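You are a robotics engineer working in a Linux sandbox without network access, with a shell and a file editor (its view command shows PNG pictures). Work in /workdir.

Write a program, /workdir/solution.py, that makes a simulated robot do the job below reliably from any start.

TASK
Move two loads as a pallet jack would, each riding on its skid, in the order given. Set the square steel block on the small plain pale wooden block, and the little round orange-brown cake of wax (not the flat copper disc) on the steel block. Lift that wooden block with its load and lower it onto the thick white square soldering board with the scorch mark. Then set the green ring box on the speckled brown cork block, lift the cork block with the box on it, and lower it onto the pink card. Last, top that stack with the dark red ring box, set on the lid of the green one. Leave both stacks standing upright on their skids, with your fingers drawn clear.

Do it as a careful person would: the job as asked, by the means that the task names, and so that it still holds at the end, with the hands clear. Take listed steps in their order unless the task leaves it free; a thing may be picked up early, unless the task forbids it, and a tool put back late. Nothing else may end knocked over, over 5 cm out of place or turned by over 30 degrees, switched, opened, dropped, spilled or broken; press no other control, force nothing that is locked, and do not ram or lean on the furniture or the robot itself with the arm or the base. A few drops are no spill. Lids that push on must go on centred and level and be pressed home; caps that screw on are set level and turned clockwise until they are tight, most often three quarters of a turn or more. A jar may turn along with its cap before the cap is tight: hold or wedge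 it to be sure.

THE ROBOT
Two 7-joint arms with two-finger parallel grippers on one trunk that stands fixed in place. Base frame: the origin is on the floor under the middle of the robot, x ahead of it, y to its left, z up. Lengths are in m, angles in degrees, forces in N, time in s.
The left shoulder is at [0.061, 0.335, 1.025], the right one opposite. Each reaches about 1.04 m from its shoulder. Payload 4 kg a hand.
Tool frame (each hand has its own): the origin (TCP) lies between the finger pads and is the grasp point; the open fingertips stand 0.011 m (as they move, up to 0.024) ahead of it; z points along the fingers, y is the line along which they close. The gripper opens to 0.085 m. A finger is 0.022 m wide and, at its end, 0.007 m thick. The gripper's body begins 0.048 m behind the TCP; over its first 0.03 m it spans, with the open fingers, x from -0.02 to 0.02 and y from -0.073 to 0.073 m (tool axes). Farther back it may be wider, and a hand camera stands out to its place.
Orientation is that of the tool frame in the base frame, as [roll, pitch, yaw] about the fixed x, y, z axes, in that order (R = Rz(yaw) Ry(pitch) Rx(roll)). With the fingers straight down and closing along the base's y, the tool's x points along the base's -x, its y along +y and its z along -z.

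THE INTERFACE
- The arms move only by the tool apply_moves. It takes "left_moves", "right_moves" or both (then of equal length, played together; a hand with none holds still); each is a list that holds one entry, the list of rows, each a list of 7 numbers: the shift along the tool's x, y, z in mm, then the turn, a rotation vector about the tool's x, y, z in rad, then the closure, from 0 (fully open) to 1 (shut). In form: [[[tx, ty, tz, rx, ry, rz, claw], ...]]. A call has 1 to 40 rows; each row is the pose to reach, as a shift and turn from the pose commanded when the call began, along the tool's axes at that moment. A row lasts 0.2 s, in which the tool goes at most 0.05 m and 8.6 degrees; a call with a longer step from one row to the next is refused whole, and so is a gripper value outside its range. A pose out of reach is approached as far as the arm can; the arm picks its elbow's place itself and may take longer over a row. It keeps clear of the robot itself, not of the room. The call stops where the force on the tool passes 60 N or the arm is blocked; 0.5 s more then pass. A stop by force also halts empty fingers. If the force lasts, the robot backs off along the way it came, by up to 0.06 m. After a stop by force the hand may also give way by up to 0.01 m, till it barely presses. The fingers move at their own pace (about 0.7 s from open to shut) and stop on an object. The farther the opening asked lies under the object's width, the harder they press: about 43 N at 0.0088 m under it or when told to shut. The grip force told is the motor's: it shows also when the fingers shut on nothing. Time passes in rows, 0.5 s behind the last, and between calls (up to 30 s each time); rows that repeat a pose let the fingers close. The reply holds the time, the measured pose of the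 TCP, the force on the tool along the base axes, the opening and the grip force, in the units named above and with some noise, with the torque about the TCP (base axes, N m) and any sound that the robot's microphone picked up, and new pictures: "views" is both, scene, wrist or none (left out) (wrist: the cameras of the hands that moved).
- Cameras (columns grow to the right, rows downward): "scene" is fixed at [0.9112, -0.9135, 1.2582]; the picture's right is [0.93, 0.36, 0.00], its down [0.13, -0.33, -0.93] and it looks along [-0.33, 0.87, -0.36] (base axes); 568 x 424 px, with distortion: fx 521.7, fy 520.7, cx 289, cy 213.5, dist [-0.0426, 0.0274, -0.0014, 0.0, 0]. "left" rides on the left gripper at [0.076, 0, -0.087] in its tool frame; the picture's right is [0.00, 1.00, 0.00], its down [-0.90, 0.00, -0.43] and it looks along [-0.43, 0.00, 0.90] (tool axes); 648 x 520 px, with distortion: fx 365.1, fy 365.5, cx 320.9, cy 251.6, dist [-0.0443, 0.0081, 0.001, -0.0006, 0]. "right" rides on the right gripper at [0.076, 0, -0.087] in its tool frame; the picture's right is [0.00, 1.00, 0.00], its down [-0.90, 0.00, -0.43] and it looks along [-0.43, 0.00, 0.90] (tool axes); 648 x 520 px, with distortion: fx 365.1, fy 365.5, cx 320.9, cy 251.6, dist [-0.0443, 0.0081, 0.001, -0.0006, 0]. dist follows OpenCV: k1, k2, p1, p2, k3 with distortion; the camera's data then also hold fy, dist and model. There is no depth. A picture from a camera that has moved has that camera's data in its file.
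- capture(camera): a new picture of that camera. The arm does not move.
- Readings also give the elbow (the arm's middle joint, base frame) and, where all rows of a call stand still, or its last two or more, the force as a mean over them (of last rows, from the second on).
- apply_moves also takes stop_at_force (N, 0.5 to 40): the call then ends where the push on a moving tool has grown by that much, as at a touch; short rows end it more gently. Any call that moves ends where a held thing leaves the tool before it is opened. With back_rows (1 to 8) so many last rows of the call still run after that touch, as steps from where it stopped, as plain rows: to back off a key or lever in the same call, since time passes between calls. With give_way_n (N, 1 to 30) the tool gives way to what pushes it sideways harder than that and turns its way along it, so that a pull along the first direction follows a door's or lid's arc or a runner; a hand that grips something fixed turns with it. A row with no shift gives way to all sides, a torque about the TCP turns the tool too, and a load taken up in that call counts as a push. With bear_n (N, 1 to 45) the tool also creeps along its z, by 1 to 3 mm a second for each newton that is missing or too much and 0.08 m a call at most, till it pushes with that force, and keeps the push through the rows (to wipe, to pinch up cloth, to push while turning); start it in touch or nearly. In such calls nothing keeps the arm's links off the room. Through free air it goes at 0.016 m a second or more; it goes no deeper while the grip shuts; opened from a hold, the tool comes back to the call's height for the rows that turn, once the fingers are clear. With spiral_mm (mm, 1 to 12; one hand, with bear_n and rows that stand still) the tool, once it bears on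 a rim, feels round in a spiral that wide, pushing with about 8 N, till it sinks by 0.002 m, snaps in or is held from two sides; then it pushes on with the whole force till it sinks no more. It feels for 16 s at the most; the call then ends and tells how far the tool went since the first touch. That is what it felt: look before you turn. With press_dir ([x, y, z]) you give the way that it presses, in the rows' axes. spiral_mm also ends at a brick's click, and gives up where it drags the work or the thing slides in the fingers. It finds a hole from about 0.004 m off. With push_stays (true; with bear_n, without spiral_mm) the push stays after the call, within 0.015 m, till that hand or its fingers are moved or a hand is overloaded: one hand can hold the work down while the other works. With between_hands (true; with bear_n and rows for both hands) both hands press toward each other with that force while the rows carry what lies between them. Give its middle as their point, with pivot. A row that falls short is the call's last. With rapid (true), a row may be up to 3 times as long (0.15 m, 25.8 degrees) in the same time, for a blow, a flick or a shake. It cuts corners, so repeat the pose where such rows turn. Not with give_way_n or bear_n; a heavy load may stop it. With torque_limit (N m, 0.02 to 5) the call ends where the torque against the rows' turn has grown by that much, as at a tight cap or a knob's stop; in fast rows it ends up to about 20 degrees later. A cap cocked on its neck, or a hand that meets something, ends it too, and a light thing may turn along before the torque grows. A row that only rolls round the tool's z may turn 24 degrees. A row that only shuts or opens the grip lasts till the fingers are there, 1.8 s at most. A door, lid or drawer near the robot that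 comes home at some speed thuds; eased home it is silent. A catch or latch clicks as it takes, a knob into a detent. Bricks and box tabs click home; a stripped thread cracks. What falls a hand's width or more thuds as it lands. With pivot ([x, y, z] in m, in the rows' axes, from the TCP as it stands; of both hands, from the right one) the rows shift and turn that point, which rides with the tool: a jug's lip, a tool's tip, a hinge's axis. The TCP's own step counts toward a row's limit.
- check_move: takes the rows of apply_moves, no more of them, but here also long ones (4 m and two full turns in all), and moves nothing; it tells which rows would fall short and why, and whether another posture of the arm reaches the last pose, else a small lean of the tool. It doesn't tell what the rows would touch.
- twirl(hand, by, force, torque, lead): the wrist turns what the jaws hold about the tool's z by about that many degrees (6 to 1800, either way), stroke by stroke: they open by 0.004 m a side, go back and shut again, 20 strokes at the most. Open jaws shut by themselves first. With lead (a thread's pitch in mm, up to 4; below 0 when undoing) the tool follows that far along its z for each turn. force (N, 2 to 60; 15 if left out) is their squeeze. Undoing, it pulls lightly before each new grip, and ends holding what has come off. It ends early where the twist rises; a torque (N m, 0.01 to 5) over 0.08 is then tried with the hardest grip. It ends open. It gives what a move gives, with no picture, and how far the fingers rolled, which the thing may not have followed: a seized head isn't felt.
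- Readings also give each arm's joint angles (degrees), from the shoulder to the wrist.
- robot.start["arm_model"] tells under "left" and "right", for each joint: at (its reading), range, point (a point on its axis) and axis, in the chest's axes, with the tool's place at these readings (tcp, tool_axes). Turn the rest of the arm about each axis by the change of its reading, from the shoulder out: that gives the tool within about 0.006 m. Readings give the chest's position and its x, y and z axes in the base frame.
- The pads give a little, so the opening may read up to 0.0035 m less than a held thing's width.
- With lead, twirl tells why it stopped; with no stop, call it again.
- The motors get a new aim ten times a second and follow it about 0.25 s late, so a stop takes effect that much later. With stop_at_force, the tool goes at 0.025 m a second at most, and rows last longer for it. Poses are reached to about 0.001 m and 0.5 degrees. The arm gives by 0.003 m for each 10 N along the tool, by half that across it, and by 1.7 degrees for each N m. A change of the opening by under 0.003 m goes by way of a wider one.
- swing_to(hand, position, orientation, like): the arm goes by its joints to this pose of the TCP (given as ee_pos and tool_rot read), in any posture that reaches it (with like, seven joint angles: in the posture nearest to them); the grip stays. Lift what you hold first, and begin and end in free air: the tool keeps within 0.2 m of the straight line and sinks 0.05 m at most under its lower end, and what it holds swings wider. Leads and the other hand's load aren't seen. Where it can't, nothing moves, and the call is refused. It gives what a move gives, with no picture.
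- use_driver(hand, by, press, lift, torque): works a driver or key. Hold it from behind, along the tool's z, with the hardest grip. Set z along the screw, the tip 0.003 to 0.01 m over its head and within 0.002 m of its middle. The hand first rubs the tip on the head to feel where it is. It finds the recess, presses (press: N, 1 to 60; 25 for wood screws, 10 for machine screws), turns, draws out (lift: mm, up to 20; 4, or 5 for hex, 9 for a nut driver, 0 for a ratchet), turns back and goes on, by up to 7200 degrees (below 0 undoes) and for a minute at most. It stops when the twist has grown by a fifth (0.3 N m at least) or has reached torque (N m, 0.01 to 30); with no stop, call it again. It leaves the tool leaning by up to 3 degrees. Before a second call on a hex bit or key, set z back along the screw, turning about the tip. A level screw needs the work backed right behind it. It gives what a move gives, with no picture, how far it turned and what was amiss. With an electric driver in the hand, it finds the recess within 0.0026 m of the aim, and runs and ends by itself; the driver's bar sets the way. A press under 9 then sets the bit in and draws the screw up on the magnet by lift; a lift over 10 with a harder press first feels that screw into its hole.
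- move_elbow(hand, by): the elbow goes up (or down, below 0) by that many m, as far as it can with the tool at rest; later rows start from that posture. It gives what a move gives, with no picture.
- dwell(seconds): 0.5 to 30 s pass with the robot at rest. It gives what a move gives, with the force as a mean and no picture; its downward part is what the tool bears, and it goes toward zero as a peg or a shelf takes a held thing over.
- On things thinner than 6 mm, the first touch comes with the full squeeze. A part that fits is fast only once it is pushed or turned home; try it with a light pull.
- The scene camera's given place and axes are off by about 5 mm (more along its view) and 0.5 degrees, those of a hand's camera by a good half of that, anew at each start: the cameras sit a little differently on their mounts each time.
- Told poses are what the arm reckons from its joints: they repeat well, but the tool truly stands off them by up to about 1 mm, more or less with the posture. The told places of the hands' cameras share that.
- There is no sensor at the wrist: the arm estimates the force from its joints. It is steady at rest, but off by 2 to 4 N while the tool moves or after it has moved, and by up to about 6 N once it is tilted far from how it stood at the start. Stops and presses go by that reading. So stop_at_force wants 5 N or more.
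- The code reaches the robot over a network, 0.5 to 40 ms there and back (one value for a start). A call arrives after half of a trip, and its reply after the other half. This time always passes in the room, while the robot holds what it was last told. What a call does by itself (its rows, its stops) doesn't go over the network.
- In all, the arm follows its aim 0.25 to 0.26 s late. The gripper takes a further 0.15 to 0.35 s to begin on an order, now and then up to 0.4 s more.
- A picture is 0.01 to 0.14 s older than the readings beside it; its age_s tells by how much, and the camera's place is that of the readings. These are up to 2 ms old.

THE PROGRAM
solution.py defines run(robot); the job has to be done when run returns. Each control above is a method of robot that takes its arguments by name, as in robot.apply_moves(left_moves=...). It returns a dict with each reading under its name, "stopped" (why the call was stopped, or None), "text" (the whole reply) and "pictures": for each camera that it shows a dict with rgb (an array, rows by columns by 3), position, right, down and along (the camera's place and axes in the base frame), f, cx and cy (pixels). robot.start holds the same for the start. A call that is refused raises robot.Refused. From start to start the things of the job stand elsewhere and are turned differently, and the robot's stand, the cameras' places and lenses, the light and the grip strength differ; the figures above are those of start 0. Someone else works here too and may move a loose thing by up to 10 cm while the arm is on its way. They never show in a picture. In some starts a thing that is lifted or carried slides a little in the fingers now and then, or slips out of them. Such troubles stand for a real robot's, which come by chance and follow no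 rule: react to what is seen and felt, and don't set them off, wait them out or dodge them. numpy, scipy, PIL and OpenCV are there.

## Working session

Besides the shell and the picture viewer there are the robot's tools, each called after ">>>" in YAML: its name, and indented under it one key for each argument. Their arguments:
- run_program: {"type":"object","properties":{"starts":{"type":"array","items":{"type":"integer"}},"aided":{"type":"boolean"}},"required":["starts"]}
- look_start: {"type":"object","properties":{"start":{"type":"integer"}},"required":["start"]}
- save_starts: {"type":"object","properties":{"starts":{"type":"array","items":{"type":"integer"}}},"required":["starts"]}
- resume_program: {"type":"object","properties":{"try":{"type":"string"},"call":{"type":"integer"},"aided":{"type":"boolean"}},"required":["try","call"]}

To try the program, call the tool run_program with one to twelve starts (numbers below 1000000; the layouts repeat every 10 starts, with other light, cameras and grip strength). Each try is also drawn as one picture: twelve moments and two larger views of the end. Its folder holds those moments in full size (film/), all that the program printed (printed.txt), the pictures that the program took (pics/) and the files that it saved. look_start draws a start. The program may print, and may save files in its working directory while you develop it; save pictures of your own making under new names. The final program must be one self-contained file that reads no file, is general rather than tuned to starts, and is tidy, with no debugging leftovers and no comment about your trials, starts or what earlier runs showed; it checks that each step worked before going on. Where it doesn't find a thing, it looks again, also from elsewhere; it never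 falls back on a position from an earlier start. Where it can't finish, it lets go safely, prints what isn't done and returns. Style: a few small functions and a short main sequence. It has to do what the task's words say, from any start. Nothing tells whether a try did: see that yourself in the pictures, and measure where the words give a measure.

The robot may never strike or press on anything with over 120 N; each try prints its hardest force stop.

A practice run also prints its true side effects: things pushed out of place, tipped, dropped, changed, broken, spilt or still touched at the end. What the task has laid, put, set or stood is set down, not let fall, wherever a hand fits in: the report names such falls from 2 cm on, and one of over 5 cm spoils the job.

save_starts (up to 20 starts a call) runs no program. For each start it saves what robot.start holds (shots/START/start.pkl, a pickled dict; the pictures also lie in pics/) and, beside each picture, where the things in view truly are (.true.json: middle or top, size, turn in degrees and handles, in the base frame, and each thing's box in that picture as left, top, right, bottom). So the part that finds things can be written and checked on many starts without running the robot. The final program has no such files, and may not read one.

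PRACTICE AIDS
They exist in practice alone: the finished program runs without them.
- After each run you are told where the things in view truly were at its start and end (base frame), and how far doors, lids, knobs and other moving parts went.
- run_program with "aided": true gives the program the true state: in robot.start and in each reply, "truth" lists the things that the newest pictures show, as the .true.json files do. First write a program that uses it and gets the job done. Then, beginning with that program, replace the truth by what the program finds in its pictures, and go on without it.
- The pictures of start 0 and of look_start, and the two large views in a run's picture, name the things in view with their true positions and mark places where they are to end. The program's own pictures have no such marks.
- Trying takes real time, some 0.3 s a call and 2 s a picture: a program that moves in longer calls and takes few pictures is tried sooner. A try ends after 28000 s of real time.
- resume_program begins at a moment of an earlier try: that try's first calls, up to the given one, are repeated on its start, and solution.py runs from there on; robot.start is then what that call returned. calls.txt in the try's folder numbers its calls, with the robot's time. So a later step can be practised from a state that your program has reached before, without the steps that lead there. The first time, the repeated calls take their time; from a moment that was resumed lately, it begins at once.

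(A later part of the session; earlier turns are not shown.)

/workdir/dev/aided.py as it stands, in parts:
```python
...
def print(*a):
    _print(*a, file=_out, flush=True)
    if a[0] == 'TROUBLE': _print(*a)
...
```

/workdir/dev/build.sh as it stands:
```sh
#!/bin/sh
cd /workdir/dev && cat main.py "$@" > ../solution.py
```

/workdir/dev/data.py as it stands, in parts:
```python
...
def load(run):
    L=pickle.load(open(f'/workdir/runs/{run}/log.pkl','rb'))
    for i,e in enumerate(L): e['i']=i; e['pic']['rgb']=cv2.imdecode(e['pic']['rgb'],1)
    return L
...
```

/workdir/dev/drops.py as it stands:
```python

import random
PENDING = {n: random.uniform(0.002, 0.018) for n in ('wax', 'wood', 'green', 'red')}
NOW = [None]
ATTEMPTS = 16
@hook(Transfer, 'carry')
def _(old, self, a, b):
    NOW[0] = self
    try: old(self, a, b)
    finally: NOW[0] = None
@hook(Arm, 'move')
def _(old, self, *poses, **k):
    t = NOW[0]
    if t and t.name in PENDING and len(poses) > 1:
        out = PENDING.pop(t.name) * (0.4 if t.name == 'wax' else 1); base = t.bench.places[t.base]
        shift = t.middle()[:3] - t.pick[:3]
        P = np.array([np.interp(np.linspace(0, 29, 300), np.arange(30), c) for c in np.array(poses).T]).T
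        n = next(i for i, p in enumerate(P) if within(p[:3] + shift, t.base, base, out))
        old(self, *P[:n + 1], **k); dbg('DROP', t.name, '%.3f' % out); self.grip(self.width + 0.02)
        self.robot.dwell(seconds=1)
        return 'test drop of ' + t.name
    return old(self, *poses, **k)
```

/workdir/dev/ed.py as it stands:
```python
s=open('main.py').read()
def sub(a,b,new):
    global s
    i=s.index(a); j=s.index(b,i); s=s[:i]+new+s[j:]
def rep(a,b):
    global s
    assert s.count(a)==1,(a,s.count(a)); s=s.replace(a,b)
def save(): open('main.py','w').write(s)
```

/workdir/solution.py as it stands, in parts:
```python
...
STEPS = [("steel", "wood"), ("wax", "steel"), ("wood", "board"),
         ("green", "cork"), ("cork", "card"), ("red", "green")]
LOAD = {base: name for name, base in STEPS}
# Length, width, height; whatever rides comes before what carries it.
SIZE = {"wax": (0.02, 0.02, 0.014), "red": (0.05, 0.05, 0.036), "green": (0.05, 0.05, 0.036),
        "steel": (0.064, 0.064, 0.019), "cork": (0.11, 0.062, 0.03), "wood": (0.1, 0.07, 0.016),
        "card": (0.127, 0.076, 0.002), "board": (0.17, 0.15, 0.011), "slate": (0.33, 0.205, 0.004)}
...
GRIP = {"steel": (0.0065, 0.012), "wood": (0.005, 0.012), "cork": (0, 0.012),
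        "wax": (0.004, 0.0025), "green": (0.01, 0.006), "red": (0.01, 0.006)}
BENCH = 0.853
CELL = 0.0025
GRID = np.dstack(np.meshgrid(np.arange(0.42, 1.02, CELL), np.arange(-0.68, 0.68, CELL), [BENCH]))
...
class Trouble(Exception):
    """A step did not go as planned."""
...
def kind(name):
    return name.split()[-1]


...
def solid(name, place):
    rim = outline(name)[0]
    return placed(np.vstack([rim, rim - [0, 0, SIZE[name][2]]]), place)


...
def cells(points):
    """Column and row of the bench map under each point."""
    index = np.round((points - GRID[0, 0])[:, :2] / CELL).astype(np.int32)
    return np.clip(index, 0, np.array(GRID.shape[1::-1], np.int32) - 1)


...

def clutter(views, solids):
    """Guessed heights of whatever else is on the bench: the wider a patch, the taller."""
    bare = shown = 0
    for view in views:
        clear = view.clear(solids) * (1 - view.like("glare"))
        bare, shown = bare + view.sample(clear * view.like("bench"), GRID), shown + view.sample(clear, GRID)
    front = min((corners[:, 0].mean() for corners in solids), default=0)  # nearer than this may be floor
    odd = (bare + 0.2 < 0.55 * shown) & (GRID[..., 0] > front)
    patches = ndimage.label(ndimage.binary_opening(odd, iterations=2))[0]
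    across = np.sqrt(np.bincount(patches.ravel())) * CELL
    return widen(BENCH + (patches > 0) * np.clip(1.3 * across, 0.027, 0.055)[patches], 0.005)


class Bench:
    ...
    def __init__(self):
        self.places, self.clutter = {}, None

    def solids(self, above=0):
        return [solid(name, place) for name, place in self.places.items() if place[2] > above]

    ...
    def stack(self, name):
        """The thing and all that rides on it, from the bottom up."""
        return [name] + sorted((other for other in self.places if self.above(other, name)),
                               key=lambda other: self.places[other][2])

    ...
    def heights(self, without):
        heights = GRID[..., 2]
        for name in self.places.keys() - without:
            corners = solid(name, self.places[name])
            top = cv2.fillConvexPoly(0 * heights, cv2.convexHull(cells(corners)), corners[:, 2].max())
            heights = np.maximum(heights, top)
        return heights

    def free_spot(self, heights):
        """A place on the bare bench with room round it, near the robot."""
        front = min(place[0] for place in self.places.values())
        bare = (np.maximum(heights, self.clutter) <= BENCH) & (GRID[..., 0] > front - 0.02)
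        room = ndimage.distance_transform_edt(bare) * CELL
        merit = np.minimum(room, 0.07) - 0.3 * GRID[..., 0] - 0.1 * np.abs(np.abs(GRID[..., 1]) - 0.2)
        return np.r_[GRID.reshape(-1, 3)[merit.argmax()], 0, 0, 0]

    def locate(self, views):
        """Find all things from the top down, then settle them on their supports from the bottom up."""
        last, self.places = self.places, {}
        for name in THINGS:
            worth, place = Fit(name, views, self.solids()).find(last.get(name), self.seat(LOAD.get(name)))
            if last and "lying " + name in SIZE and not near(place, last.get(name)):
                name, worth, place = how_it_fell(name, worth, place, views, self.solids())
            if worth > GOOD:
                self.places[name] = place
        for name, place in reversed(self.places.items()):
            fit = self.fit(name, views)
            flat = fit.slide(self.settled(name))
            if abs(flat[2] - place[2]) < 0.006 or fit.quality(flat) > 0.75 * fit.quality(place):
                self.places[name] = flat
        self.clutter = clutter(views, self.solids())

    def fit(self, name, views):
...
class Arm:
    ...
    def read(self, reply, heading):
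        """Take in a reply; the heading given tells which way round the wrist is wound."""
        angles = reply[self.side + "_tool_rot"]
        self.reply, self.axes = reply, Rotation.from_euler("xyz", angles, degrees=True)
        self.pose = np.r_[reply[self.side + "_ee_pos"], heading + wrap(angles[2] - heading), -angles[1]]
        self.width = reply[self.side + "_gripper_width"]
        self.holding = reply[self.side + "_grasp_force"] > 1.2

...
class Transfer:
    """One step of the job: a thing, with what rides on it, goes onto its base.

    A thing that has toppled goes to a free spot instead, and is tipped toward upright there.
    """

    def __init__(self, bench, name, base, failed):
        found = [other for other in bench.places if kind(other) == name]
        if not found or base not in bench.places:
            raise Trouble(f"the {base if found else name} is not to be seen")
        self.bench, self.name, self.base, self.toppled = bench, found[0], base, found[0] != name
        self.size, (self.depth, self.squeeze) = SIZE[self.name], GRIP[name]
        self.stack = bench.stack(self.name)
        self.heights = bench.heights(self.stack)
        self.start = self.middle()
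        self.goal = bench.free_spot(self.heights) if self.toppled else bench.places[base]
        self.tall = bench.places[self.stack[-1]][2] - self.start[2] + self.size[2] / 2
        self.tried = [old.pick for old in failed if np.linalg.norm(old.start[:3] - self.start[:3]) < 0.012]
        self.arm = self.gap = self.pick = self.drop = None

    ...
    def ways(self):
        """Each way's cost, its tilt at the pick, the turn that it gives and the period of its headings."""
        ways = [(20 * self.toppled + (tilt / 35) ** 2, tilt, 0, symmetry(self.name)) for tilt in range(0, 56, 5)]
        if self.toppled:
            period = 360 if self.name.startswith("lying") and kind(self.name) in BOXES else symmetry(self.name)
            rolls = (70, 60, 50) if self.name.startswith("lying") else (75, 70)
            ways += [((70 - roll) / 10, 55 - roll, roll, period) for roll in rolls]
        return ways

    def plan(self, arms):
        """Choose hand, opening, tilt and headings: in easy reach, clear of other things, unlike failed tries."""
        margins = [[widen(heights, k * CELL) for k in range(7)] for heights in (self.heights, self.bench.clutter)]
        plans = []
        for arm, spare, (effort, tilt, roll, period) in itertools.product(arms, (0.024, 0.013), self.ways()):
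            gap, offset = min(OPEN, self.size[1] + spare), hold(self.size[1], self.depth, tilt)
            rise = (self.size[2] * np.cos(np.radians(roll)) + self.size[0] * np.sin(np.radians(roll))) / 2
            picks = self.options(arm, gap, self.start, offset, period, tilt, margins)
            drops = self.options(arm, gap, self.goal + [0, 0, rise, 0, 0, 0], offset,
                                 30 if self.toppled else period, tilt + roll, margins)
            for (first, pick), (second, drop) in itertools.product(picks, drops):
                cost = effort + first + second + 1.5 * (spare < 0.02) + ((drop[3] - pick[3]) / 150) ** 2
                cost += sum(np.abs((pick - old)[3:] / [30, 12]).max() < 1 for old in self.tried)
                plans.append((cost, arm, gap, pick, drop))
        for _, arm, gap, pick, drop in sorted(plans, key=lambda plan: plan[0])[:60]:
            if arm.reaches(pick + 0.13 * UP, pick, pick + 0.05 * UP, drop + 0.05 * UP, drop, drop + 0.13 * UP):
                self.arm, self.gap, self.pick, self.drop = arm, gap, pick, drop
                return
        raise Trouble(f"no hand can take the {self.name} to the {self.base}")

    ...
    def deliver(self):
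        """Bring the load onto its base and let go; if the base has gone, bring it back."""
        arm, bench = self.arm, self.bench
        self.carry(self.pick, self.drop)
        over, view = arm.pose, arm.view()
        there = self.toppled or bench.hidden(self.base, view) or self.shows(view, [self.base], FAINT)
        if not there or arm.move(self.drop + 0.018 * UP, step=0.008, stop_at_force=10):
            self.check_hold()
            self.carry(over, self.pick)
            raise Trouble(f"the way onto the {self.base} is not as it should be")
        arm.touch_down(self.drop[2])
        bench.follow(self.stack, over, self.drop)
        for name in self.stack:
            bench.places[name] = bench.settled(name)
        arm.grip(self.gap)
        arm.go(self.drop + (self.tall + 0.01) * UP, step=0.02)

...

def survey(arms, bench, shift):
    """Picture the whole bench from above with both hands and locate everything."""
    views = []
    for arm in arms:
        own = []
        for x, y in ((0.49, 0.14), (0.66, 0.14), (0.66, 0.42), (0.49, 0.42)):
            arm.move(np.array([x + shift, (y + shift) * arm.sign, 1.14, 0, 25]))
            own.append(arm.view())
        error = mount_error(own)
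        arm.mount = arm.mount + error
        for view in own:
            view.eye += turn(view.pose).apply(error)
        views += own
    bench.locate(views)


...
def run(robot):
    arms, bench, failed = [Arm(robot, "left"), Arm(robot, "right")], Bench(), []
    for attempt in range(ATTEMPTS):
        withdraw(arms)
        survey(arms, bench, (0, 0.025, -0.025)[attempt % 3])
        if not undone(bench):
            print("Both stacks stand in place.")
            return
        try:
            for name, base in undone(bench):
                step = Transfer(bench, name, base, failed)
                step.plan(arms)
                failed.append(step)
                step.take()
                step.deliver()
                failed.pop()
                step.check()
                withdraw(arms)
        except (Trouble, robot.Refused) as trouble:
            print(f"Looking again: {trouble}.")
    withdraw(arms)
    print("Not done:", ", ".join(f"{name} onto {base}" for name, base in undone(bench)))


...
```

```bash
cd /workdir/dev && cat > e2.py <<'EOF'
from ed import *
rep('''LOAD = {base: name for name, base in STEPS}
''','''LOAD = {base: name for name, base in STEPS}
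SKID = {"steel": "wood", "wax": "wood", "green": "cork"}
''')
rep('''def clutter(views, solids):''','''def clutter(views, solids, front):''')
rep('''    front = min((corners[:, 0].mean() for corners in solids), default=0)  # nearer than this may be floor
''','')
rep('''        self.places, self.clutter = {}, None
''','''        self.places, self.clutter = {}, None
        self.front = None  # whatever shows nearer than this may be floor
''')
sub('''    def free_spot(self, heights):''','''    def locate(self, views):''','''    def grounded(self, name):
        """Whether the thing lies flat on the bench, clear of the board."""
        corners = solid(name, self.places[name])
        column, row = cells(corners).T
        return max(corners[:, 2].max() - SIZE[name][2], self.heights(GRIP)[row, column].max()) < BENCH + 0.008

    def free_spot(self, heights):
        """A place on the bare bench with room round it, near the robot."""
        bare = (np.maximum(heights, self.clutter) <= BENCH) & (GRID[..., 0] > self.front - 0.02)
        room = ndimage.distance_transform_edt(bare) * CELL
        merit = 10 * np.minimum(room, 0.075) - GRID[..., 0] - 0.3 * np.abs(np.abs(GRID[..., 1]) - 0.2)
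        return np.r_[GRID.reshape(-1, 3)[merit.argmax()], 0, 0, 0]

''')
rep('''        self.clutter = clutter(views, self.solids())
''','''        self.front = self.front or min((place[0] for place in self.places.values()), default=0)
        self.clutter = clutter(views, self.solids(), self.front)
''')
sub('''    """One step of the job: a thing''','''        self.stack = bench.stack(self.name)''','''    """A thing, with what rides on it, goes onto a base; given none, onto a free spot of the bench."""

    def __init__(self, bench, name, base, failed):
        self.bench, self.name, self.base, self.toppled = bench, name, base, name != kind(name)
        self.size, (self.depth, self.squeeze) = SIZE[name], GRIP[kind(name)]
''')
rep('''        self.goal = bench.free_spot(self.heights) if self.toppled else bench.places[base]''',
    '''        self.goal = bench.places[base] if base else bench.free_spot(self.heights)''')
rep('''30 if self.toppled else period, tilt + roll''','''period if self.base else 30, tilt + roll''')
rep('''no hand can take the {self.name} to the {self.base}''','''no hand can take the {self.name} to its place''')
rep('''        there = self.toppled or bench''','''        there = not self.base or bench''')
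rep('''the way onto the {self.base} is not as it should be''','''the way down is not as it should be for the {self.name}''')
rep('''        if self.toppled:
            raise Trouble(f"the {name} has been moved to stand it up")''','''        if not self.base:
            raise Trouble(f"the {name} has been moved to set it right")''')
rep('''def survey(arms, bench, shift):''','''def transfer_for(bench, name, base, failed):
    """The transfer that does this step, or one that first stands its thing up or brings its skid onto the bench."""
    seen, skid = {kind(other): other for other in bench.places}, SKID.get(name)
    for needed in (name, base, skid or base):
        if needed not in seen:
            raise Trouble(f"the {needed} is not to be seen")
    if skid and not bench.grounded(skid):
        return Transfer(bench, skid, None, failed)
    return Transfer(bench, seen[name], base if seen[name] == name else None, failed)


def survey(arms, bench, shift):''')
rep('''step = Transfer(bench, name, base, failed)''','''step = transfer_for(bench, name, base, failed)''')
save()
EOF
python e2.py && sed -i "s/^PENDING = .*/PENDING = {n: random.uniform(0.002, 0.018) for n in DROPS}/; s/^import random/import random, os\nDROPS = ('wood',)/" drops.py && sed -i 's/    if t and t.name in PENDING/    if t and t.base and t.name in PENDING/' drops.py && ./build.sh hooks.py drops.py && python -c "import ast;ast.parse(open('/workdir/solution.py').read())" && cat ../runs/013_start50/calls.txt | head -5
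```

```text
1 5.2 s apply_moves
2 10.2 s apply_moves
3 15.4 s apply_moves
4 20.5 s apply_moves
5 23.4 s apply_moves
```

>>> run_program:
  starts: [50,54,56]
  aided: true

```text
start 50: the program ran to its end; ended at 865 s after 438 calls; force stops 0; side effects: wooden block was let fall 3 cm into its place; picture: runs/014_start50/film.png
truly, at the start (base frame, m): steel bench block middle [0.587, 0.345, 0.862], turned 95.0 degrees; wooden block middle [0.591, 0.185, 0.861], turned -126.0 degrees; beeswax cake middle [0.822, 0.195, 0.86], turned -64.0 degrees; steel bench block top [0.587, 0.345, 0.872], turned 87.0 degrees; soldering board top [0.801, -0.065, 0.868], turned -90.0 degrees; ring box middle [0.6, -0.149, 0.865], turned 140.0 degrees; sanding block middle [0.599, 0.03, 0.868], turned 23.0 degrees; index card middle [0.78, -0.305, 0.854], turned -3.0 degrees; ring box middle [0.615, -0.457, 0.865], turned 159.0 degrees; green ring box lid middle [0.6, -0.149, 0.885], turned to -0.0 degrees (shut 0.0, open 95.0); copper blank middle [0.62, -0.41, 0.854], turned -90.0 degrees; red ring box lid middle [0.615, -0.457, 0.885], turned to -0.0 degrees (shut 0.0, open 95.0); small cup middle [0.786, 0.132, 0.866], turned -90.0 degrees; polishing point middle [0.809, 0.1, 0.86], turned -82.0 degrees
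truly, at the end (base frame, m): steel bench block middle [0.709, 0.1, 0.866], turned 17.0 degrees; wooden block middle [0.725, 0.033, 0.873], turned -163.0 degrees; beeswax cake middle [0.684, 0.153, 0.863], turned -174.0 degrees; steel bench block top [0.709, 0.101, 0.876], turned 9.0 degrees; soldering board top [0.801, -0.065, 0.868], turned -90.0 degrees; ring box middle [0.6, -0.149, 0.865], turned 140.0 degrees; sanding block middle [0.599, 0.03, 0.868], turned 23.0 degrees; index card middle [0.78, -0.305, 0.854], turned -3.0 degrees; ring box middle [0.615, -0.457, 0.865], turned 159.0 degrees; green ring box lid middle [0.6, -0.149, 0.885], turned to -0.0 degrees (shut 0.0, open 95.0); red ring box lid middle [0.615, -0.457, 0.885], turned to -0.0 degrees (shut 0.0, open 95.0); copper blank middle [0.62, -0.41, 0.854], turned -90.0 degrees; copper tongs middle [0.591, -0.645, 0.858], turned -90.0 degrees; tongs leg middle [0.61, -0.639, 0.858], turned to -0.0 degrees (shut 0.0, open 10.0); quench bowl middle [0.81, -0.44, 0.878], turned -90.0 degrees; bottle cap middle [0.75, -0.705, 0.979], turned -90.0 degrees
truly, parts that move: green ring box lid turns from 0 (shut) to 95 (open) degrees: -0 at the start, -0 to -0 on the way, -0 at the end; red ring box lid turns from 0 (shut) to 95 (open) degrees: -0 at the start, -0 to -0 on the way, -0 at the end; tongs leg turns from 0 (shut) to 10 (open) degrees: -0 at the start, -0 to -0 on the way, -0 at the end; findings box catch turns from 0 (shut) to 80 (open) degrees: -0 at the start, -0 to -0 on the way, -0 at the end; findings box lid turns from 0 (shut) to 100 (open) degrees: -0 at the start, -0 to -0 on the way, -0 at the end; igniter button slides from 0 (shut) to 5 (open) mm: -0 at the start, -0 to -0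 on the way, -0 at the end
Looking again: the right hand did not arrive: test drop of wood.
Looking again: the wood is not in the fingers.
Looking again: the wood is not as it should be.
Looking again: the fingers met something beside the wood.
Looking again: the fingers met something beside the wood.
Looking again: the fingers met something beside the wood.
Looking again: the fingers met something beside the wood.
Looking again: the fingers met something beside the wood.
Looking again: the fingers met something beside the wood.
Looking again: the fingers met something beside the wood.
Looking again: the fingers met something beside the wood.
Looking again: the fingers met something beside the wood.
Looking again: the fingers met something beside the wood.
Looking again: the fingers met something beside the wood.
Looking again: the fingers met something beside the wood.
Looking again: the fingers met something beside the wood.
Not done: steel onto wood, wax onto steel, wood onto board, green onto cork, cork onto card, red onto green

start 54: the program ran to its end; ended at 1017 s after 506 calls; force stops 0; side effects: pink point was pushed out of place; picture: runs/014_start54/film.png
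truly, at the start (base frame, m): steel bench block middle [0.722, 0.441, 0.862], turned 94.0 degrees; wooden block middle [0.717, 0.24, 0.861], turned -117.0 degrees; beeswax cake middle [0.634, 0.248, 0.86], turned 2.0 degrees; steel bench block top [0.722, 0.441, 0.872], turned 86.0 degrees; soldering board top [0.801, -0.115, 0.868], turned -90.0 degrees; ring box middle [0.556, -0.189, 0.865], turned -68.0 degrees; sanding block middle [0.588, -0.092, 0.868], turned -172.0 degrees; index card middle [0.692, -0.338, 0.854], turned -172.0 degrees; ring box middle [0.684, -0.447, 0.865], turned 114.0 degrees; green ring box lid middle [0.556, -0.189, 0.885], turned to -0.0 degrees (shut 0.0, open 95.0); small cup middle [0.786, 0.082, 0.866], turned -90.0 degrees; copper blank middle [0.62, -0.46, 0.854], turned -90.0 degrees; red ring box lid middle [0.684, -0.447, 0.885], turned to -0.0 degrees (shut 0.0, open 95.0); polishing point middle [0.809, 0.05, 0.86], turned -82.0 degrees
truly, at the end (base frame, m): steel bench block middle [0.612, 0.202, 0.878], turned 29.0 degrees; wooden block middle [0.613, 0.203, 0.861], turned -150.0 degrees; beeswax cake middle [0.896, 0.064, 0.863], turned -70.0 degrees; steel bench block top [0.612, 0.202, 0.888], turned 21.0 degrees; soldering board top [0.802, -0.116, 0.868], turned -90.0 degrees; ring box middle [0.556, -0.189, 0.865], turned -68.0 degrees; sanding block middle [0.588, -0.092, 0.868], turned -172.0 degrees; index card middle [0.692, -0.338, 0.854], turned -172.0 degrees; ring box middle [0.684, -0.447, 0.865], turned 114.0 degrees; green ring box lid middle [0.556, -0.189, 0.885], turned to -0.0 degrees (shut 0.0, open 95.0); copper blank middle [0.62, -0.46, 0.854], turned -90.0 degrees; red ring box lid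 middle [0.684, -0.447, 0.885], turned to -0.0 degrees (shut 0.0, open 95.0); copper tongs middle [0.591, -0.695, 0.858], turned -90.0 degrees; tongs leg middle [0.61, -0.689, 0.858], turned to -0.0 degrees (shut 0.0, open 10.0); quench bowl middle [0.81, -0.49, 0.878], turned -90.0 degrees
truly, parts that move: green ring box lid turns from 0 (shut) to 95 (open) degrees: -0 at the start, -0 to -0 on the way, -0 at the end; red ring box lid turns from 0 (shut) to 95 (open) degrees: -0 at the start, -0 to -0 on the way, -0 at the end; tongs leg turns from 0 (shut) to 10 (open) degrees: -0 at the start, -0 to -0 on the way, -0 at the end; findings box catch turns from 0 (shut) to 80 (open) degrees: -0 at the start, -0 to -0 on the way, -0 at the end; findings box lid turns from 0 (shut) to 100 (open) degrees: -0 at the start, -0 to -0 on the way, -0 at the end
Looking again: the right hand did not arrive: test drop of wood.
Looking again: the wood is not as it should be.
Looking again: the steel is not to be seen.
Looking again: the wood is not as it should be.
Looking again: the wood is not in the fingers.
Looking again: the wood is not in the fingers.
Looking again: the wood is not in the fingers.
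Looking again: the right hand did not arrive: stopped in row 5 (right hand): the held thing left the tool; the commanded pose is now the measured one.
Looking again: the wood is not in the fingers.
Looking again: the steel is not to be seen.
Looking again: the steel is not to be seen.
Looking again: the steel is not to be seen.
Looking again: the steel is not to be seen.
Looking again: the wood is not in the fingers.
Looking again: the wood has been moved to set it right.
Looking again: no hand can take the lying wax to its place.
Not done: wax onto steel, wood onto board, green onto cork, cork onto card, red onto green

start 56: the program ran to its end; ended at 378 s after 203 calls; force stops 0; side effects: none; picture: runs/014_start56/film.png
truly, at the start (base frame, m): steel bench block middle [0.695, 0.39, 0.862], turned -141.0 degrees; wooden block middle [0.652, 0.225, 0.861], turned 89.0 degrees; beeswax cake middle [0.751, 0.303, 0.86], turned 29.0 degrees; steel bench block top [0.695, 0.39, 0.872], turned -149.0 degrees; soldering board top [0.751, -0.015, 0.868], turned -90.0 degrees; ring box middle [0.519, -0.352, 0.865], turned 65.0 degrees; sanding block middle [0.564, 0.005, 0.868], turned -68.0 degrees; index card middle [0.561, -0.128, 0.856], turned -166.0 degrees; ring box middle [0.653, -0.328, 0.865], turned 153.0 degrees; green ring box lid middle [0.519, -0.352, 0.885], turned to -0.0 degrees (shut 0.0, open 95.0); copper blank middle [0.57, -0.36, 0.854], turned -90.0 degrees; red ring box lid middle [0.653, -0.328, 0.885], turned to -0.0 degrees (shut 0.0, open 95.0); slate tile middle [0.742, -0.028, 0.855], turned -96.0 degrees; soldering board middle [0.751, -0.015, 0.862], turned -94.0 degrees; small cup middle [0.736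, 0.182, 0.866], turned -90.0 degrees; quench bowl middle [0.76, -0.39, 0.878], turned -90.0 degrees
truly, at the end (base frame, m): steel bench block middle [0.751, -0.014, 0.893], turned -95.0 degrees; wooden block middle [0.752, -0.016, 0.876], turned 175.0 degrees; beeswax cake middle [0.747, -0.004, 0.91], turned 110.0 degrees; steel bench block top [0.751, -0.014, 0.903], turned -103.0 degrees; soldering board top [0.751, -0.015, 0.868], turned -90.0 degrees; ring box middle [0.559, -0.129, 0.898], turned 14.0 degrees; sanding block middle [0.557, -0.129, 0.871], turned -167.0 degrees; index card middle [0.56, -0.128, 0.856], turned -167.0 degrees; ring box middle [0.559, -0.13, 0.934], turned -166.0 degrees; green ring box lid middle [0.558, -0.129, 0.918], turned to -0.0 degrees (shut 0.0, open 95.0); copper blank middle [0.57, -0.36, 0.854], turned -90.0 degrees; copper tongs middle [0.541, -0.595, 0.858], turned -90.0 degrees; tongs leg middle [0.56, -0.589, 0.858], turned to -0.0 degrees (shut 0.0, open 10.0); red ring box lid middle [0.559, -0.13, 0.954], turned to 0.1 degrees (shut 0.0, open 95.0); bottle cap middle [0.7, -0.655, 0.979], turned -90.0 degrees; quench bowl middle [0.76, -0.39, 0.878], turned -90.0 degrees
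truly, parts that move: green ring box lid turns from 0 (shut) to 95 (open) degrees: -0 at the start, -0 to -0 on the way, -0 at the end; red ring box lid turns from 0 (shut) to 95 (open) degrees: -0 at the start, -0 to 0.1 on the way, 0.1 at the end; tongs leg turns from 0 (shut) to 10 (open) degrees: -0 at the start, -0 to -0 on the way, -0 at the end; findings box catch turns from 0 (shut) to 80 (open) degrees: -0 at the start, -0 to -0 on the way, -0 at the end; findings box lid turns from 0 (shut) to 100 (open) degrees: -0 at the start, -0 to -0 on the way, -0 at the end
Looking again: the steel is not as it should be.
Looking again: the left hand did not arrive: test drop of wood.
Both stacks stand in place.
```

```bash
cd /workdir/dev && sed -n '/DROP wood/,$p' ../runs/014_start50/debug.txt | grep -v -E "unreach|found (red|green|card|slate|board|cork)|FIND" | cut -c1-175 | head -60
```

```text
 136.3 DROP wood 0.010
 136.3    grip 0.0900 0.0848 0.0 [0.0, -1.3, -0.1]
 136.3 TROUBLE the right hand did not arrive: test drop of wood
 141.6    move r [ 0.723  0.022  1.022 15.6   34.8  ] off [-0.5  0.9 -0.7] F [-0.1, -1.7, -0.5] w 0.0848 0.1   
 146.1    move r [ 0.491 -0.42   1.141  0.1   25.   ] off [ 0.7 -0.4  1.3] F [0.4, 0.6, -0.8] w 0.0848 0.0   
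 148.8    move l [ 0.514  0.165  1.14   0.2   24.9  ] off [-0.5  0.1  0.4] F [-0.2, -0.7, 0.1] w 0.0852 0.1   
 151.0    move l [ 0.685  0.164  1.14  -0.3   25.2  ] off [ 0.3 -0.8 -0.3] F [-0.2, 0.7, 0.5] w 0.0852 0.1   
 153.9    move l [ 0.684  0.446  1.141  0.2   24.8  ] off [-0.5  0.5  0.6] F [-0.3, -0.4, -0.2] w 0.0852 0.1   
 156.1    move l [ 0.516  0.445  1.139  0.1   25.3  ] off [ 0.7 -0.4 -0.7] F [1.3, -0.5, 0.1] w 0.0852 0.0   
 159.4    move r [ 0.515 -0.165  1.14   0.1   25.   ] off [-0.1  0.2  0.1] F [0.0, -1.2, -1.1] w 0.0848 0.0   
 161.6    move r [ 0.685 -0.166  1.14  -0.    24.7  ] off [ 0.3 -0.5 -0.1] F [-0.5, -1.3, -0.2] w 0.0848 0.1   
 164.6    move r [ 0.684 -0.444  1.14  -0.    25.2  ] off [-0.6  0.5 -0.3] F [-1.2, -0.4, -1.6] w 0.0848 0.1   
 166.8    move r [ 0.515 -0.445  1.14  -0.1   25.   ] off [-0.1  0.1 -0.4] F [-0.3, -0.9, -0.3] w 0.0848 0.0   
 166.8 LOCATE 21 37 s missing ['wax'] undone ['steel', 'wax', 'wood', 'green', 'cork', 'red']
 166.8    found lying wax [ 0.683  0.153  0.873 97.311  0.     0.   ] q 0.76 err [-1.2  0.4  3. ] -89 TILT 91
 166.8    found steel [ 0.709  0.099  0.872 18.803  0.     0.   ] q 0.39 err [-0.4  0.6 -3.5] 1 TILT 5
 166.8    found wood [  0.725   0.029   0.882  16.903  -4.351 -14.378] q 0.68 err [-1.4  2.6 -0.3] -0 TILT 15
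 166.8 PLAN ['wood'] None left 0.085 [ 0.723  0.026  0.88  16.903 30.   ] [ 0.637  0.23   0.876  0.    30.   ]
 201.1    move l [ 0.72   0.026  1.008 16.7   29.9  ] off [-2.2  0.2 -1.5] F [0.2, -0.8, 0.1] w 0.0852 0.1   
 201.1   grade 29 wood 0.70 upd err [-1.1  2.2 -0.3] 0 TILT 15
 202.9    move l [ 0.722  0.025  0.914 16.9   30.   ] off [-0.6 -0.7 -0.1] F [0.2, -0.2, 0.3] w 0.0852 0.0   
 202.9   grade 30 wood 0.73  err [-1.1  2.2 -0.3] 0 TILT 15
 205.5    move l [ 0.723  0.025  0.89  17.1   30.2  ] off [ 0.5 -0.5 10.3] F [-0.4, -0.7, 1.7] w 0.0852 0.2  stopped in row 9 (left hand): the force on the tool changed by as 
 206.6    move l [ 0.723  0.026  0.892 17.    29.9  ] off [0.4 0.4 0. ] F [0.3, -0.3, 0.6] w 0.0852 0.1   
 206.6   grade 31 wood 0.57  err [-1.1  2.2 -0.3] 0 TILT 15
 206.6    grip 0.0580 0.0592 3.3 [1.0, -1.6, 5.5]
 206.6 TROUBLE the wood is not in the fingers
 209.7    move l [ 0.724  0.025  0.896 17.1   30.3  ] off [0.3 0.  3.8] F [-1.3, -0.7, 9.3] w 0.0592 3.6   
 211.7    move l [ 0.723  0.025  0.897 17.    30.1  ] off [-0.7  0.1 19.1] F [-0.1, -0.7, 2.2] w 0.0588 1.5  stopped in row 8 (left hand): the force on the tool changed by as 
 211.7    grip 0.0748 0.0744 0.0 [0.7, -0.1, 1.0]
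 215.5    move l [ 0.723  0.025  1.023 17.1   30.   ] off [-0.4 -0.2  0.4] F [0.2, -0.3, -0.2] w 0.0744 0.0   
 219.8    move l [ 0.491  0.421  1.139  0.1   25.   ] off [ 1.   0.9 -1.1] F [0.7, 0.8, -0.1] w 0.0852 0.1   
 223.1    move l [ 0.464  0.115  1.14   0.1   25.   ] off [-1.2  0.1  0.2] F [0.4, -0.2, 0.3] w 0.0852 0.0   
 225.3    move l [ 0.635  0.115  1.14   0.1   25.   ] off [-0.1 -0.4  0. ] F [0.5, -0.6, 0.6] w 0.0852 0.0   
 228.2    move l [ 0.637  0.395  1.14  -0.3   25.   ] off [1.8 0.1 0.3] F [0.2, 0.0, -0.4] w 0.0852 0.0   
 230.5    move l [ 0.465  0.395  1.14   0.3   25.   ] off [-0.4  0.2 -0.2] F [0.7, -0.5, 0.1] w 0.0852 0.1   
 234.5    move r [ 0.465 -0.115  1.14   0.    25.   ] off [0.3 0.1 0.4] F [0.8, -1.4, -1.3] w 0.0848 0.1   
 236.7    move r [ 0.635 -0.114  1.14   0.    24.9  ] off [ 0.   0.5 -0.4] F [-0.7, 0.0, -0.4] w 0.0848 0.1   
 239.7    move r [ 0.635 -0.395  1.139 -0.1   24.9  ] off [-0.3 -0.3 -0.6] F [-0.9, 0.0, 0.1] w 0.0848 0.0   
 241.9    move r [ 0.465 -0.395  1.14  -0.1   25.   ] off [ 0.3 -0.3 -0.3] F [-0.4, -0.4, -0.9] w 0.0848 0.0   
 241.9 LOCATE 32 8 s missing ['wax'] undone ['steel', 'wax', 'wood', 'green', 'cork', 'red']
 241.9    found lying wax [ 0.683  0.153  0.873 97.932  0.     0.   ] q 0.66 err [-1.2  0.5  3. ] -88 TILT 91
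 241.9    found steel [ 0.709  0.101  0.872 17.094  0.     0.   ] q 0.41 err [-0.4  1.6 -3.5] 1 TILT 5
 241.9    found wood [ 0.726  0.03   0.873 17.34   0.     0.   ] q 0.33 err [ 0.9 -2.6 -8. ] -1 TILT 13
 241.9 PLAN ['wood'] None right 0.085 [ 0.722  0.029  0.879 17.34  45.   ] [ 0.637  0.228  0.875 30.    45.   ]
 255.2    move r [ 0.72   0.03   1.011 17.4   45.1  ] off [-1.7  1.1  1.2] F [0.6, -1.1, -0.2] w 0.0848 0.1   
 255.2   grade 40 wood 0.28 upd err [ 0.9 -2.6 -8. ] -1 TILT 13
 255.2 TROUBLE the wood is not as it should be
 260.0    move r [ 0.49  -0.42   1.141  0.3   25.3  ] off [0.4 0.1 0.9] F [1.1, -0.4, -1.2] w 0.0848 0.1   
 262.7    move l [ 0.489  0.14   1.139 -0.2   25.   ] off [-0.8 -0.2 -1. ] F [0.3, 0.7, -0.3] w 0.0852 0.1   
 264.9    move l [ 0.659  0.14   1.14  -0.2   24.9  ] off [-0.6 -0.5  0.5] F [1.7, -0.3, 0.1] w 0.0852 0.0   
 267.8    move l [ 0.66   0.42   1.139 -0.2   25.   ] off [ 0.1  0.4 -0.8] F [-0.3, -0.5, 0.2] w 0.0852 0.1   
 270.0    move l [ 0.49   0.419  1.14   0.2   25.4  ] off [ 0.  -1.3 -0.4] F [0.5, 0.5, 0.3] w 0.0852 0.1   
 273.7    move r [ 0.491 -0.14   1.139  0.2   24.8  ] off [ 1.1  0.2 -1.3] F [0.2, 0.2, -0.9] w 0.0848 0.1   
 275.9    move r [ 0.66  -0.141  1.14  -0.4   25.1  ] off [ 0.  -0.9  0.2] F [-1.1, -1.3, 0.4] w 0.0848 0.1   
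 278.9    move r [ 0.661 -0.42   1.14  -0.1   24.9  ] off [ 0.7 -0.1 -0.5] F [0.9, -0.9, -0.5] w 0.0848 0.1   
 281.1    move r [ 0.489 -0.42   1.14   0.2   25.   ] off [-0.6 -0.1 -0.2] F [0.0, 0.8, -0.6] w 0.0848 0.1   
 281.1 LOCATE 41 8 s missing ['wax'] undone ['steel', 'wax', 'wood', 'green', 'cork', 'red']
 281.1    found lying wax [ 0.683  0.153  0.873 97.529  0.     0.   ] q 0.64 err [-1.1  0.5  3. ] -88 TILT 91
 281.1    found steel [ 0.709  0.1    0.872 16.923  0.     0.   ] q 0.46 err [-0.5  1.5 -3.5] 1 TILT 5
```

```bash
cd /workdir/dev && cat show.py; cat data.py; python - <<'EOF'
import pickle,cv2,numpy as np
L=pickle.load(open('/workdir/runs/014_start50/log.pkl','rb'))
idx=[i for i,e in enumerate(L) if not e['tag'].startswith('survey')]
print(idx)
sel=[i for i in idx if i>20][:12]
ims=[cv2.resize(cv2.imdecode(L[i]['pic']['rgb'],1)[:,:,::-1],None,fx=.55,fy=.55,interpolation=cv2.INTER_AREA).copy() for i in sel]
for im,i in zip(ims,sel): cv2.putText(im,str(i),(5,20),0,.7,(0,0,255),2)
cv2.imwrite('a.png',np.vstack([np.hstack(ims[k:k+4]) for k in range(0,12,4)]))
EOF
```

```text
import pickle,json,numpy as np,cv2
for s in range(20):
    st=pickle.load(open(f'shots/{s}/start.pkl','rb'))
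    print('=== ',s,st['left_ee_pos'],st['left_tool_rot'],st['right_ee_pos'],st['right_tool_rot'],st['chest position'],st['pictures']['scene']['position'])
    seen={}
    for c in ['scene','left','right']:
        for t in json.load(open(f'shots/{s}/pics/000_{c}.true.json'))['things']:
            k=(t['name'],tuple(t.get('centre',t.get('top'))))
            seen.setdefault(k,[t,[]])[1].append(c[0])
    for k,(t,cs) in sorted(seen.items()):
        if s<11: print('   ',k, t.get('size'),t.get('yaw'),t.get('foot_top_z'),cs)
import pickle,glob,cv2,numpy as np
def load(run):
    L=pickle.load(open(f'/workdir/runs/{run}/log.pkl','rb'))
    for i,e in enumerate(L): e['i']=i; e['pic']['rgb']=cv2.imdecode(e['pic']['rgb'],1)
    return L
def sheet(ims,cols,path,scale=1):
    ims=[cv2.resize(i,None,fx=scale,fy=scale,interpolation=cv2.INTER_AREA) for i in ims]
    while len(ims)%cols: ims.append(ims[0]*0)
    cv2.imwrite(path,np.vstack([np.hstack(ims[i:i+cols]) for i in range(0,len(ims),cols)])[:,:,::-1])
def label(im,t):
    im=im.copy(); cv2.putText(im,t,(8,30),0,0.9,(0,0,255),2); return im
[8, 9, 10, 11, 12, 13, 14, 15, 16, 17, 18, 19, 20, 29, 30, 31, 40, 49, 50, 59, 60, 69, 70, 79, 80, 89, 90, 99, 100, 109, 110, 119, 120, 129, 130, 139, 140, 149, 150, 159, 160, 169, 170]
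```

View /workdir/dev/a.png

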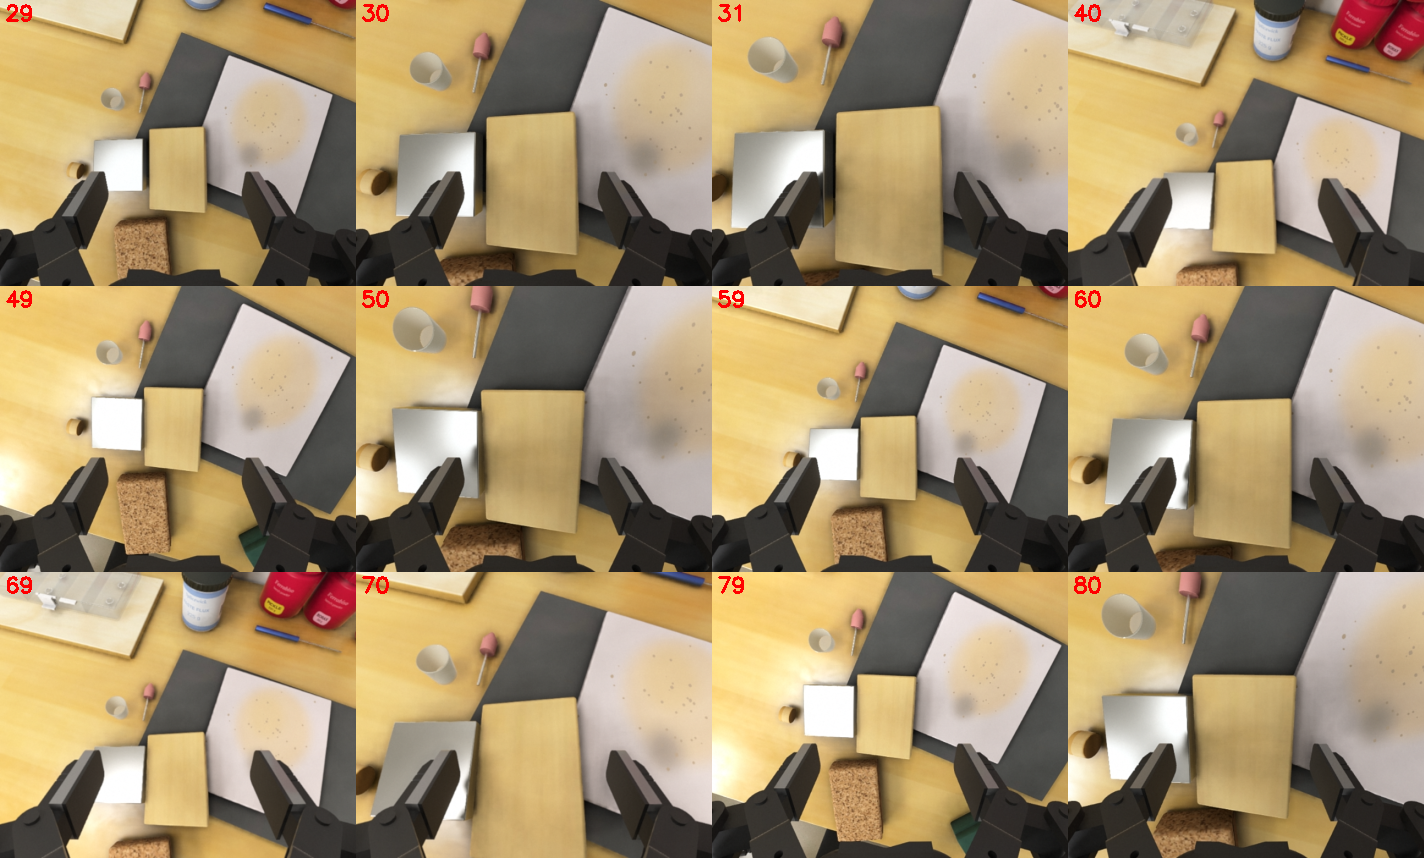

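```bash
cd /workdir/dev && sed -n '/DROP wood/,$p' ../runs/014_start54/debug.txt | grep -E "PLAN|TROUBLE|found (steel|wood|wax|lying)|grip|stopped|FIND steel" | cut -c1-150 | head -75; python - <<'EOF'
import pickle,cv2,numpy as np
L=pickle.load(open('/workdir/runs/014_start54/log.pkl','rb'))
idx=[i for i,e in enumerate(L) if not e['tag'].startswith('survey')]
print(idx)
sel=[i for i in idx if i>21][:24:2]
ims=[cv2.resize(cv2.imdecode(L[i]['pic']['rgb'],1)[:,:,::-1],None,fx=.5,fy=.5,interpolation=cv2.INTER_AREA).copy() for i in sel]
for im,i in zip(ims,sel): cv2.putText(im,str(i),(5,20),0,.7,(0,0,255),2)
cv2.imwrite('a.png',np.vstack([np.hstack(ims[k:k+4]) for k in range(0,12,4)]))
EOF
```

```text
 134.2    grip 0.0899 0.0851 0.1 [1.5, -0.4, -2.1]
 134.2 TROUBLE the right hand did not arrive: test drop of wood
 164.4    found lying wax [  0.846   0.056   0.909  81.498 -10.573 -19.284] q 0.42 err [-7.1 10.8 39. ] -22 TILT 91
 164.4    found steel [  0.816   0.004   0.897   9.015   0.542 -12.2  ] q 0.48 err [-2.5  2.3  2.8] 0 TILT 11
 164.4    found wood [  0.782  -0.025   0.885  10.727   0.542 -12.2  ] q 0.60 err [-2.5  2.3  2.5] 1 TILT 11
 164.4 PLAN ['wood', 'steel'] None right 0.085 [ 0.779 -0.027  0.88  10.727 35.   ] [ 0.605  0.198  0.876 30.    35.   ]
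 200.1 TROUBLE the wood is not as it should be
 229.4   FIND steel 0.27 [ 0.793 -0.49   0.93  57.149  0.948  8.006]
 229.4    found lying wax [ 0.524  0.666  0.938  0.642 -2.661 -7.741] q 0.97 err [-331.7  618.    67.8] 81 TILT 91
 229.4    found wood [  0.787  -0.041   0.907   7.96    3.139 -26.467] q 0.35 err [-5.2 -4.9 19.7] -2 TILT 22
 229.4 TROUBLE the steel is not to be seen
 280.2   FIND steel 0.39 [  0.814   0.032   0.884   6.63   -3.956 -21.492]
 280.2    found lying wax [0.551 0.544 0.873 7.513 0.    0.   ] q 0.20 err [-304.9  496.5    3. ] 88 TILT 91
 280.2    found steel [  0.814   0.032   0.884   6.63   -3.956 -21.492] q 0.41 err [-3.8  2.8  1.6] -1 TILT 21
 280.2    found wood [  0.787  -0.04    0.907   7.523   3.139 -26.467] q 0.32 err [-5.  -4.3 19.7] -2 TILT 22
 280.2 PLAN ['wood'] None right 0.085 [ 0.783 -0.044  0.9    7.523 35.   ] [ 0.605  0.198  0.876 30.    35.   ]
 304.7 TROUBLE the wood is not as it should be
 330.2    found lying wax [  0.552   0.656   0.873 179.428   0.      0.   ] q 0.97 err [-303.6  607.8    3. ] 79 TILT 91
 330.2    found steel [  0.815   0.032   0.884   6.801  -3.956 -21.492] q 0.43 err [-2.5  3.3  1.6] -1 TILT 21
 330.2    found wood [  0.789  -0.032   0.889   9.678  -2.954 -21.199] q 0.45 err [-3.1  3.5  2. ] -0 TILT 22
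 330.2 PLAN ['wood'] None right 0.085 [ 0.786 -0.036  0.882  9.678 35.   ] [ 0.605  0.198  0.876 30.    35.   ]
 368.0    move r [ 0.788 -0.032  0.894  9.4   36.   ] off [ 0.7  4.  12. ] F [-0.9, -0.9, -0.3] w 0.0855 0.9  stopped in row 10 (right hand): the forc
 369.1    grip 0.0580 0.0616 9.1 [-3.0, -1.5, 7.3]
 369.1 TROUBLE the wood is not in the fingers
 374.9    move r [ 0.789 -0.039  0.904  9.1   36.5  ] off [ 0.5 -2.1 18.5] F [-1.0, -0.7, -1.0] w 0.0585 1.1  stopped in row 8 (right hand): the force
 374.9    grip 0.0745 0.0745 0.1 [1.9, -0.1, -1.4]
 405.2    found lying wax [ 0.524  0.663  0.945  0.47  -2.685 -7.694] q 0.97 err [-337.5  613.7   75.4] 89 TILT 92
 405.2    found steel [  0.822   0.031   0.886  15.829   0.154 -20.853] q 0.45 err [-4.5  2.5  2.3] 1 TILT 20
 405.2    found wood [  0.793  -0.029   0.889   4.865  -2.954 -21.199] q 0.44 err [-5.3  3.1  5. ] -0 TILT 20
 405.2 PLAN ['wood'] None right 0.085 [ 0.789 -0.032  0.882  4.865 50.   ] [ 0.604  0.198  0.875 30.    50.   ]
 436.9    grip 0.0580 0.0619 13.4 [-1.7, -0.2, 8.7]
 436.9 TROUBLE the wood is not in the fingers
 442.7    move r [ 0.792 -0.036  0.895  3.    51.   ] off [ 0.3 -1.4 20.4] F [-2.6, -0.2, 1.6] w 0.0589 4.9  stopped in row 9 (right hand): the force 
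 442.7    grip 0.0749 0.0745 0.1 [3.0, 1.8, -1.9]
 472.4   FIND steel 0.42 [  0.828   0.043   0.883   7.269  -2.429 -18.386]
 472.4    found lying wax [ 0.551  0.651  0.873 -0.085  0.     0.   ] q 0.58 err [-318.9  598.3    3. ] 81 TILT 91
 472.4    found steel [  0.828   0.043   0.883   7.269  -2.429 -18.386] q 0.45 err [-4.2  2.9  1.7] -1 TILT 18
 472.4    found wood [  0.8    -0.027   0.889   3.115  -2.954 -21.199] q 0.48 err [-5.2  3.   5. ] -2 TILT 18
 472.4 PLAN ['wood'] None right 0.085 [ 0.797 -0.03   0.882  3.115 35.   ] [ 0.605  0.198  0.876 30.    35.   ]
 501.7    move r [ 0.799 -0.026  0.894  4.3   35.8  ] off [ 0.1  3.3 11.9] F [0.5, -0.1, 0.2] w 0.0855 0.7  stopped in row 10 (right hand): the force 
 502.8    grip 0.0580 0.0612 6.4 [-1.4, -1.8, 6.1]
 502.8 TROUBLE the wood is not in the fingers
 508.1    move r [ 0.802 -0.032  0.905  4.4   35.8  ] off [ 0.6 -0.3 19.1] F [0.1, -2.1, 0.4] w 0.0589 1.8  stopped in row 8 (right hand): the force o
 508.1    grip 0.0749 0.0749 0.0 [0.6, -0.7, -3.4]
 537.0   FIND steel 0.32 [ 0.838  0.035  0.877 19.726 -5.592 -0.85 ]
 537.0    found lying wax [  0.552   0.65    0.873 179.177   0.      0.   ] q 1.02 err [-321.6  596.5    3. ] 79 TILT 91
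 537.0    found steel [ 0.838  0.039  0.872 19.042  0.     0.   ] q 0.16 err [ -0.2   0.8 -10.5] 3 TILT 17
 537.0    found wood [  0.805  -0.025   0.889   1.474  -2.954 -21.199] q 0.37 err [-5.   2.9  6. ] -3 TILT 16
 537.0 PLAN ['wood'] None right 0.085 [ 0.801 -0.028  0.882  1.474 50.   ] [ 0.604  0.198  0.875 30.    50.   ]
 566.5    grip 0.0580 0.0714 25.9 [-0.9, 2.3, 3.5]
 569.1    move r [ 0.804 -0.031  0.902  3.    49.6  ] off [  1.9  -4.  -18.7] F [1.6, -0.3, -1.1] w 0.0589 0.9  stopped in row 5 (right hand): the hel
 569.1 TROUBLE the right hand did not arrive: stopped in row 5 (right hand): the held thing left the tool; the commanded pose is now the measured one
 597.8   FIND steel 0.42 [  0.838   0.048   0.884  16.117  -4.661 -20.219]
 597.8    found lying wax [ 0.524  0.669  0.934  1.074 -2.822 -3.046] q 0.97 err [-357.1  612.    64.1] 77 TILT 91
 597.8    found steel [  0.838   0.048   0.884  16.117  -4.661 -20.219] q 0.44 err [-5.8  2.8  1.5] -1 TILT 20
 597.8    found wood [  0.808  -0.024   0.889   0.49   -2.954 -21.199] q 0.42 err [-6.3  3.1  7. ] -3 TILT 15
 597.8 PLAN ['wood'] None right 0.085 [ 0.805 -0.027  0.882  0.49  35.   ] [ 0.605  0.198  0.876 30.    35.   ]
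 628.4    grip 0.0580 0.0616 9.8 [0.1, 1.2, 7.8]
 628.4 TROUBLE the wood is not in the fingers
 634.0    move r [ 0.809 -0.03   0.896  1.3   35.1  ] off [ 0.  -0.9 20.3] F [1.6, 0.2, 1.6] w 0.0593 3.5  stopped in row 7 (right hand): the force on
 634.0    grip 0.0753 0.0752 0.0 [2.4, 0.6, -1.9]
 663.6   FIND steel 0.27 [ 0.796 -0.494  0.922 55.169 -5.274 -0.524]
 663.6    found lying wax [0.551 0.651 0.873 0.326 0.    0.   ] q 0.65 err [-335.6  592.     3. ] 76 TILT 91
 663.6    found wood [  0.813  -0.022   0.889  -1.697  -2.954 -21.199] q 0.32 err [-7.2  3.   8. ] -3 TILT 14
 663.6 TROUBLE the steel is not to be seen
 703.2   FIND steel 0.27 [ 0.733  0.002  0.873 85.428  2.329  2.503]
 703.2    found lying wax [  0.552   0.653   0.873 180.384   0.      0.   ] q 0.90 err [-334.7  594.2    3. ] 76 TILT 91
 703.2    found wood [  0.813  -0.021   0.889  -2.244  -2.954 -21.199] q 0.36 err [-6.6  3.6  8. ] -3 TILT 14
 703.2 TROUBLE the steel is not to be seen
 742.9   FIND steel 0.28 [  0.792  -0.487   0.93   65.561  -6.305 -10.164]
 742.9    found lying wax [  0.557   0.527   0.942 155.829  -3.994   0.17 ] q 0.38 err [-330.1  467.6   72.3] 52 TILT 91
 742.9    found wood [  0.812  -0.022   0.889  -2.682  -2.954 -21.199] q 0.39 err [-8.  3.  8.] -4 TILT 14
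 742.9 TROUBLE the steel is not to be seen
 782.6   FIND steel 0.29 [ 0.874  0.547  0.936 87.627  1.13   0.963]
 782.6    found lying wax [ 0.551  0.655  0.873 -3.171  0.     0.   ] q 0.55 err [-336.1  595.6    3. ] 73 TILT 91
[8, 9, 10, 11, 12, 13, 14, 15, 16, 17, 18, 19, 20, 29, 30, 31, 48, 57, 58, 59, 68, 69, 70, 79, 80, 81, 90, 91, 92, 101, 102, 103, 144, 145, 146, 155, 156, 157, 158, 167, 168, 169, 170, 171]
```

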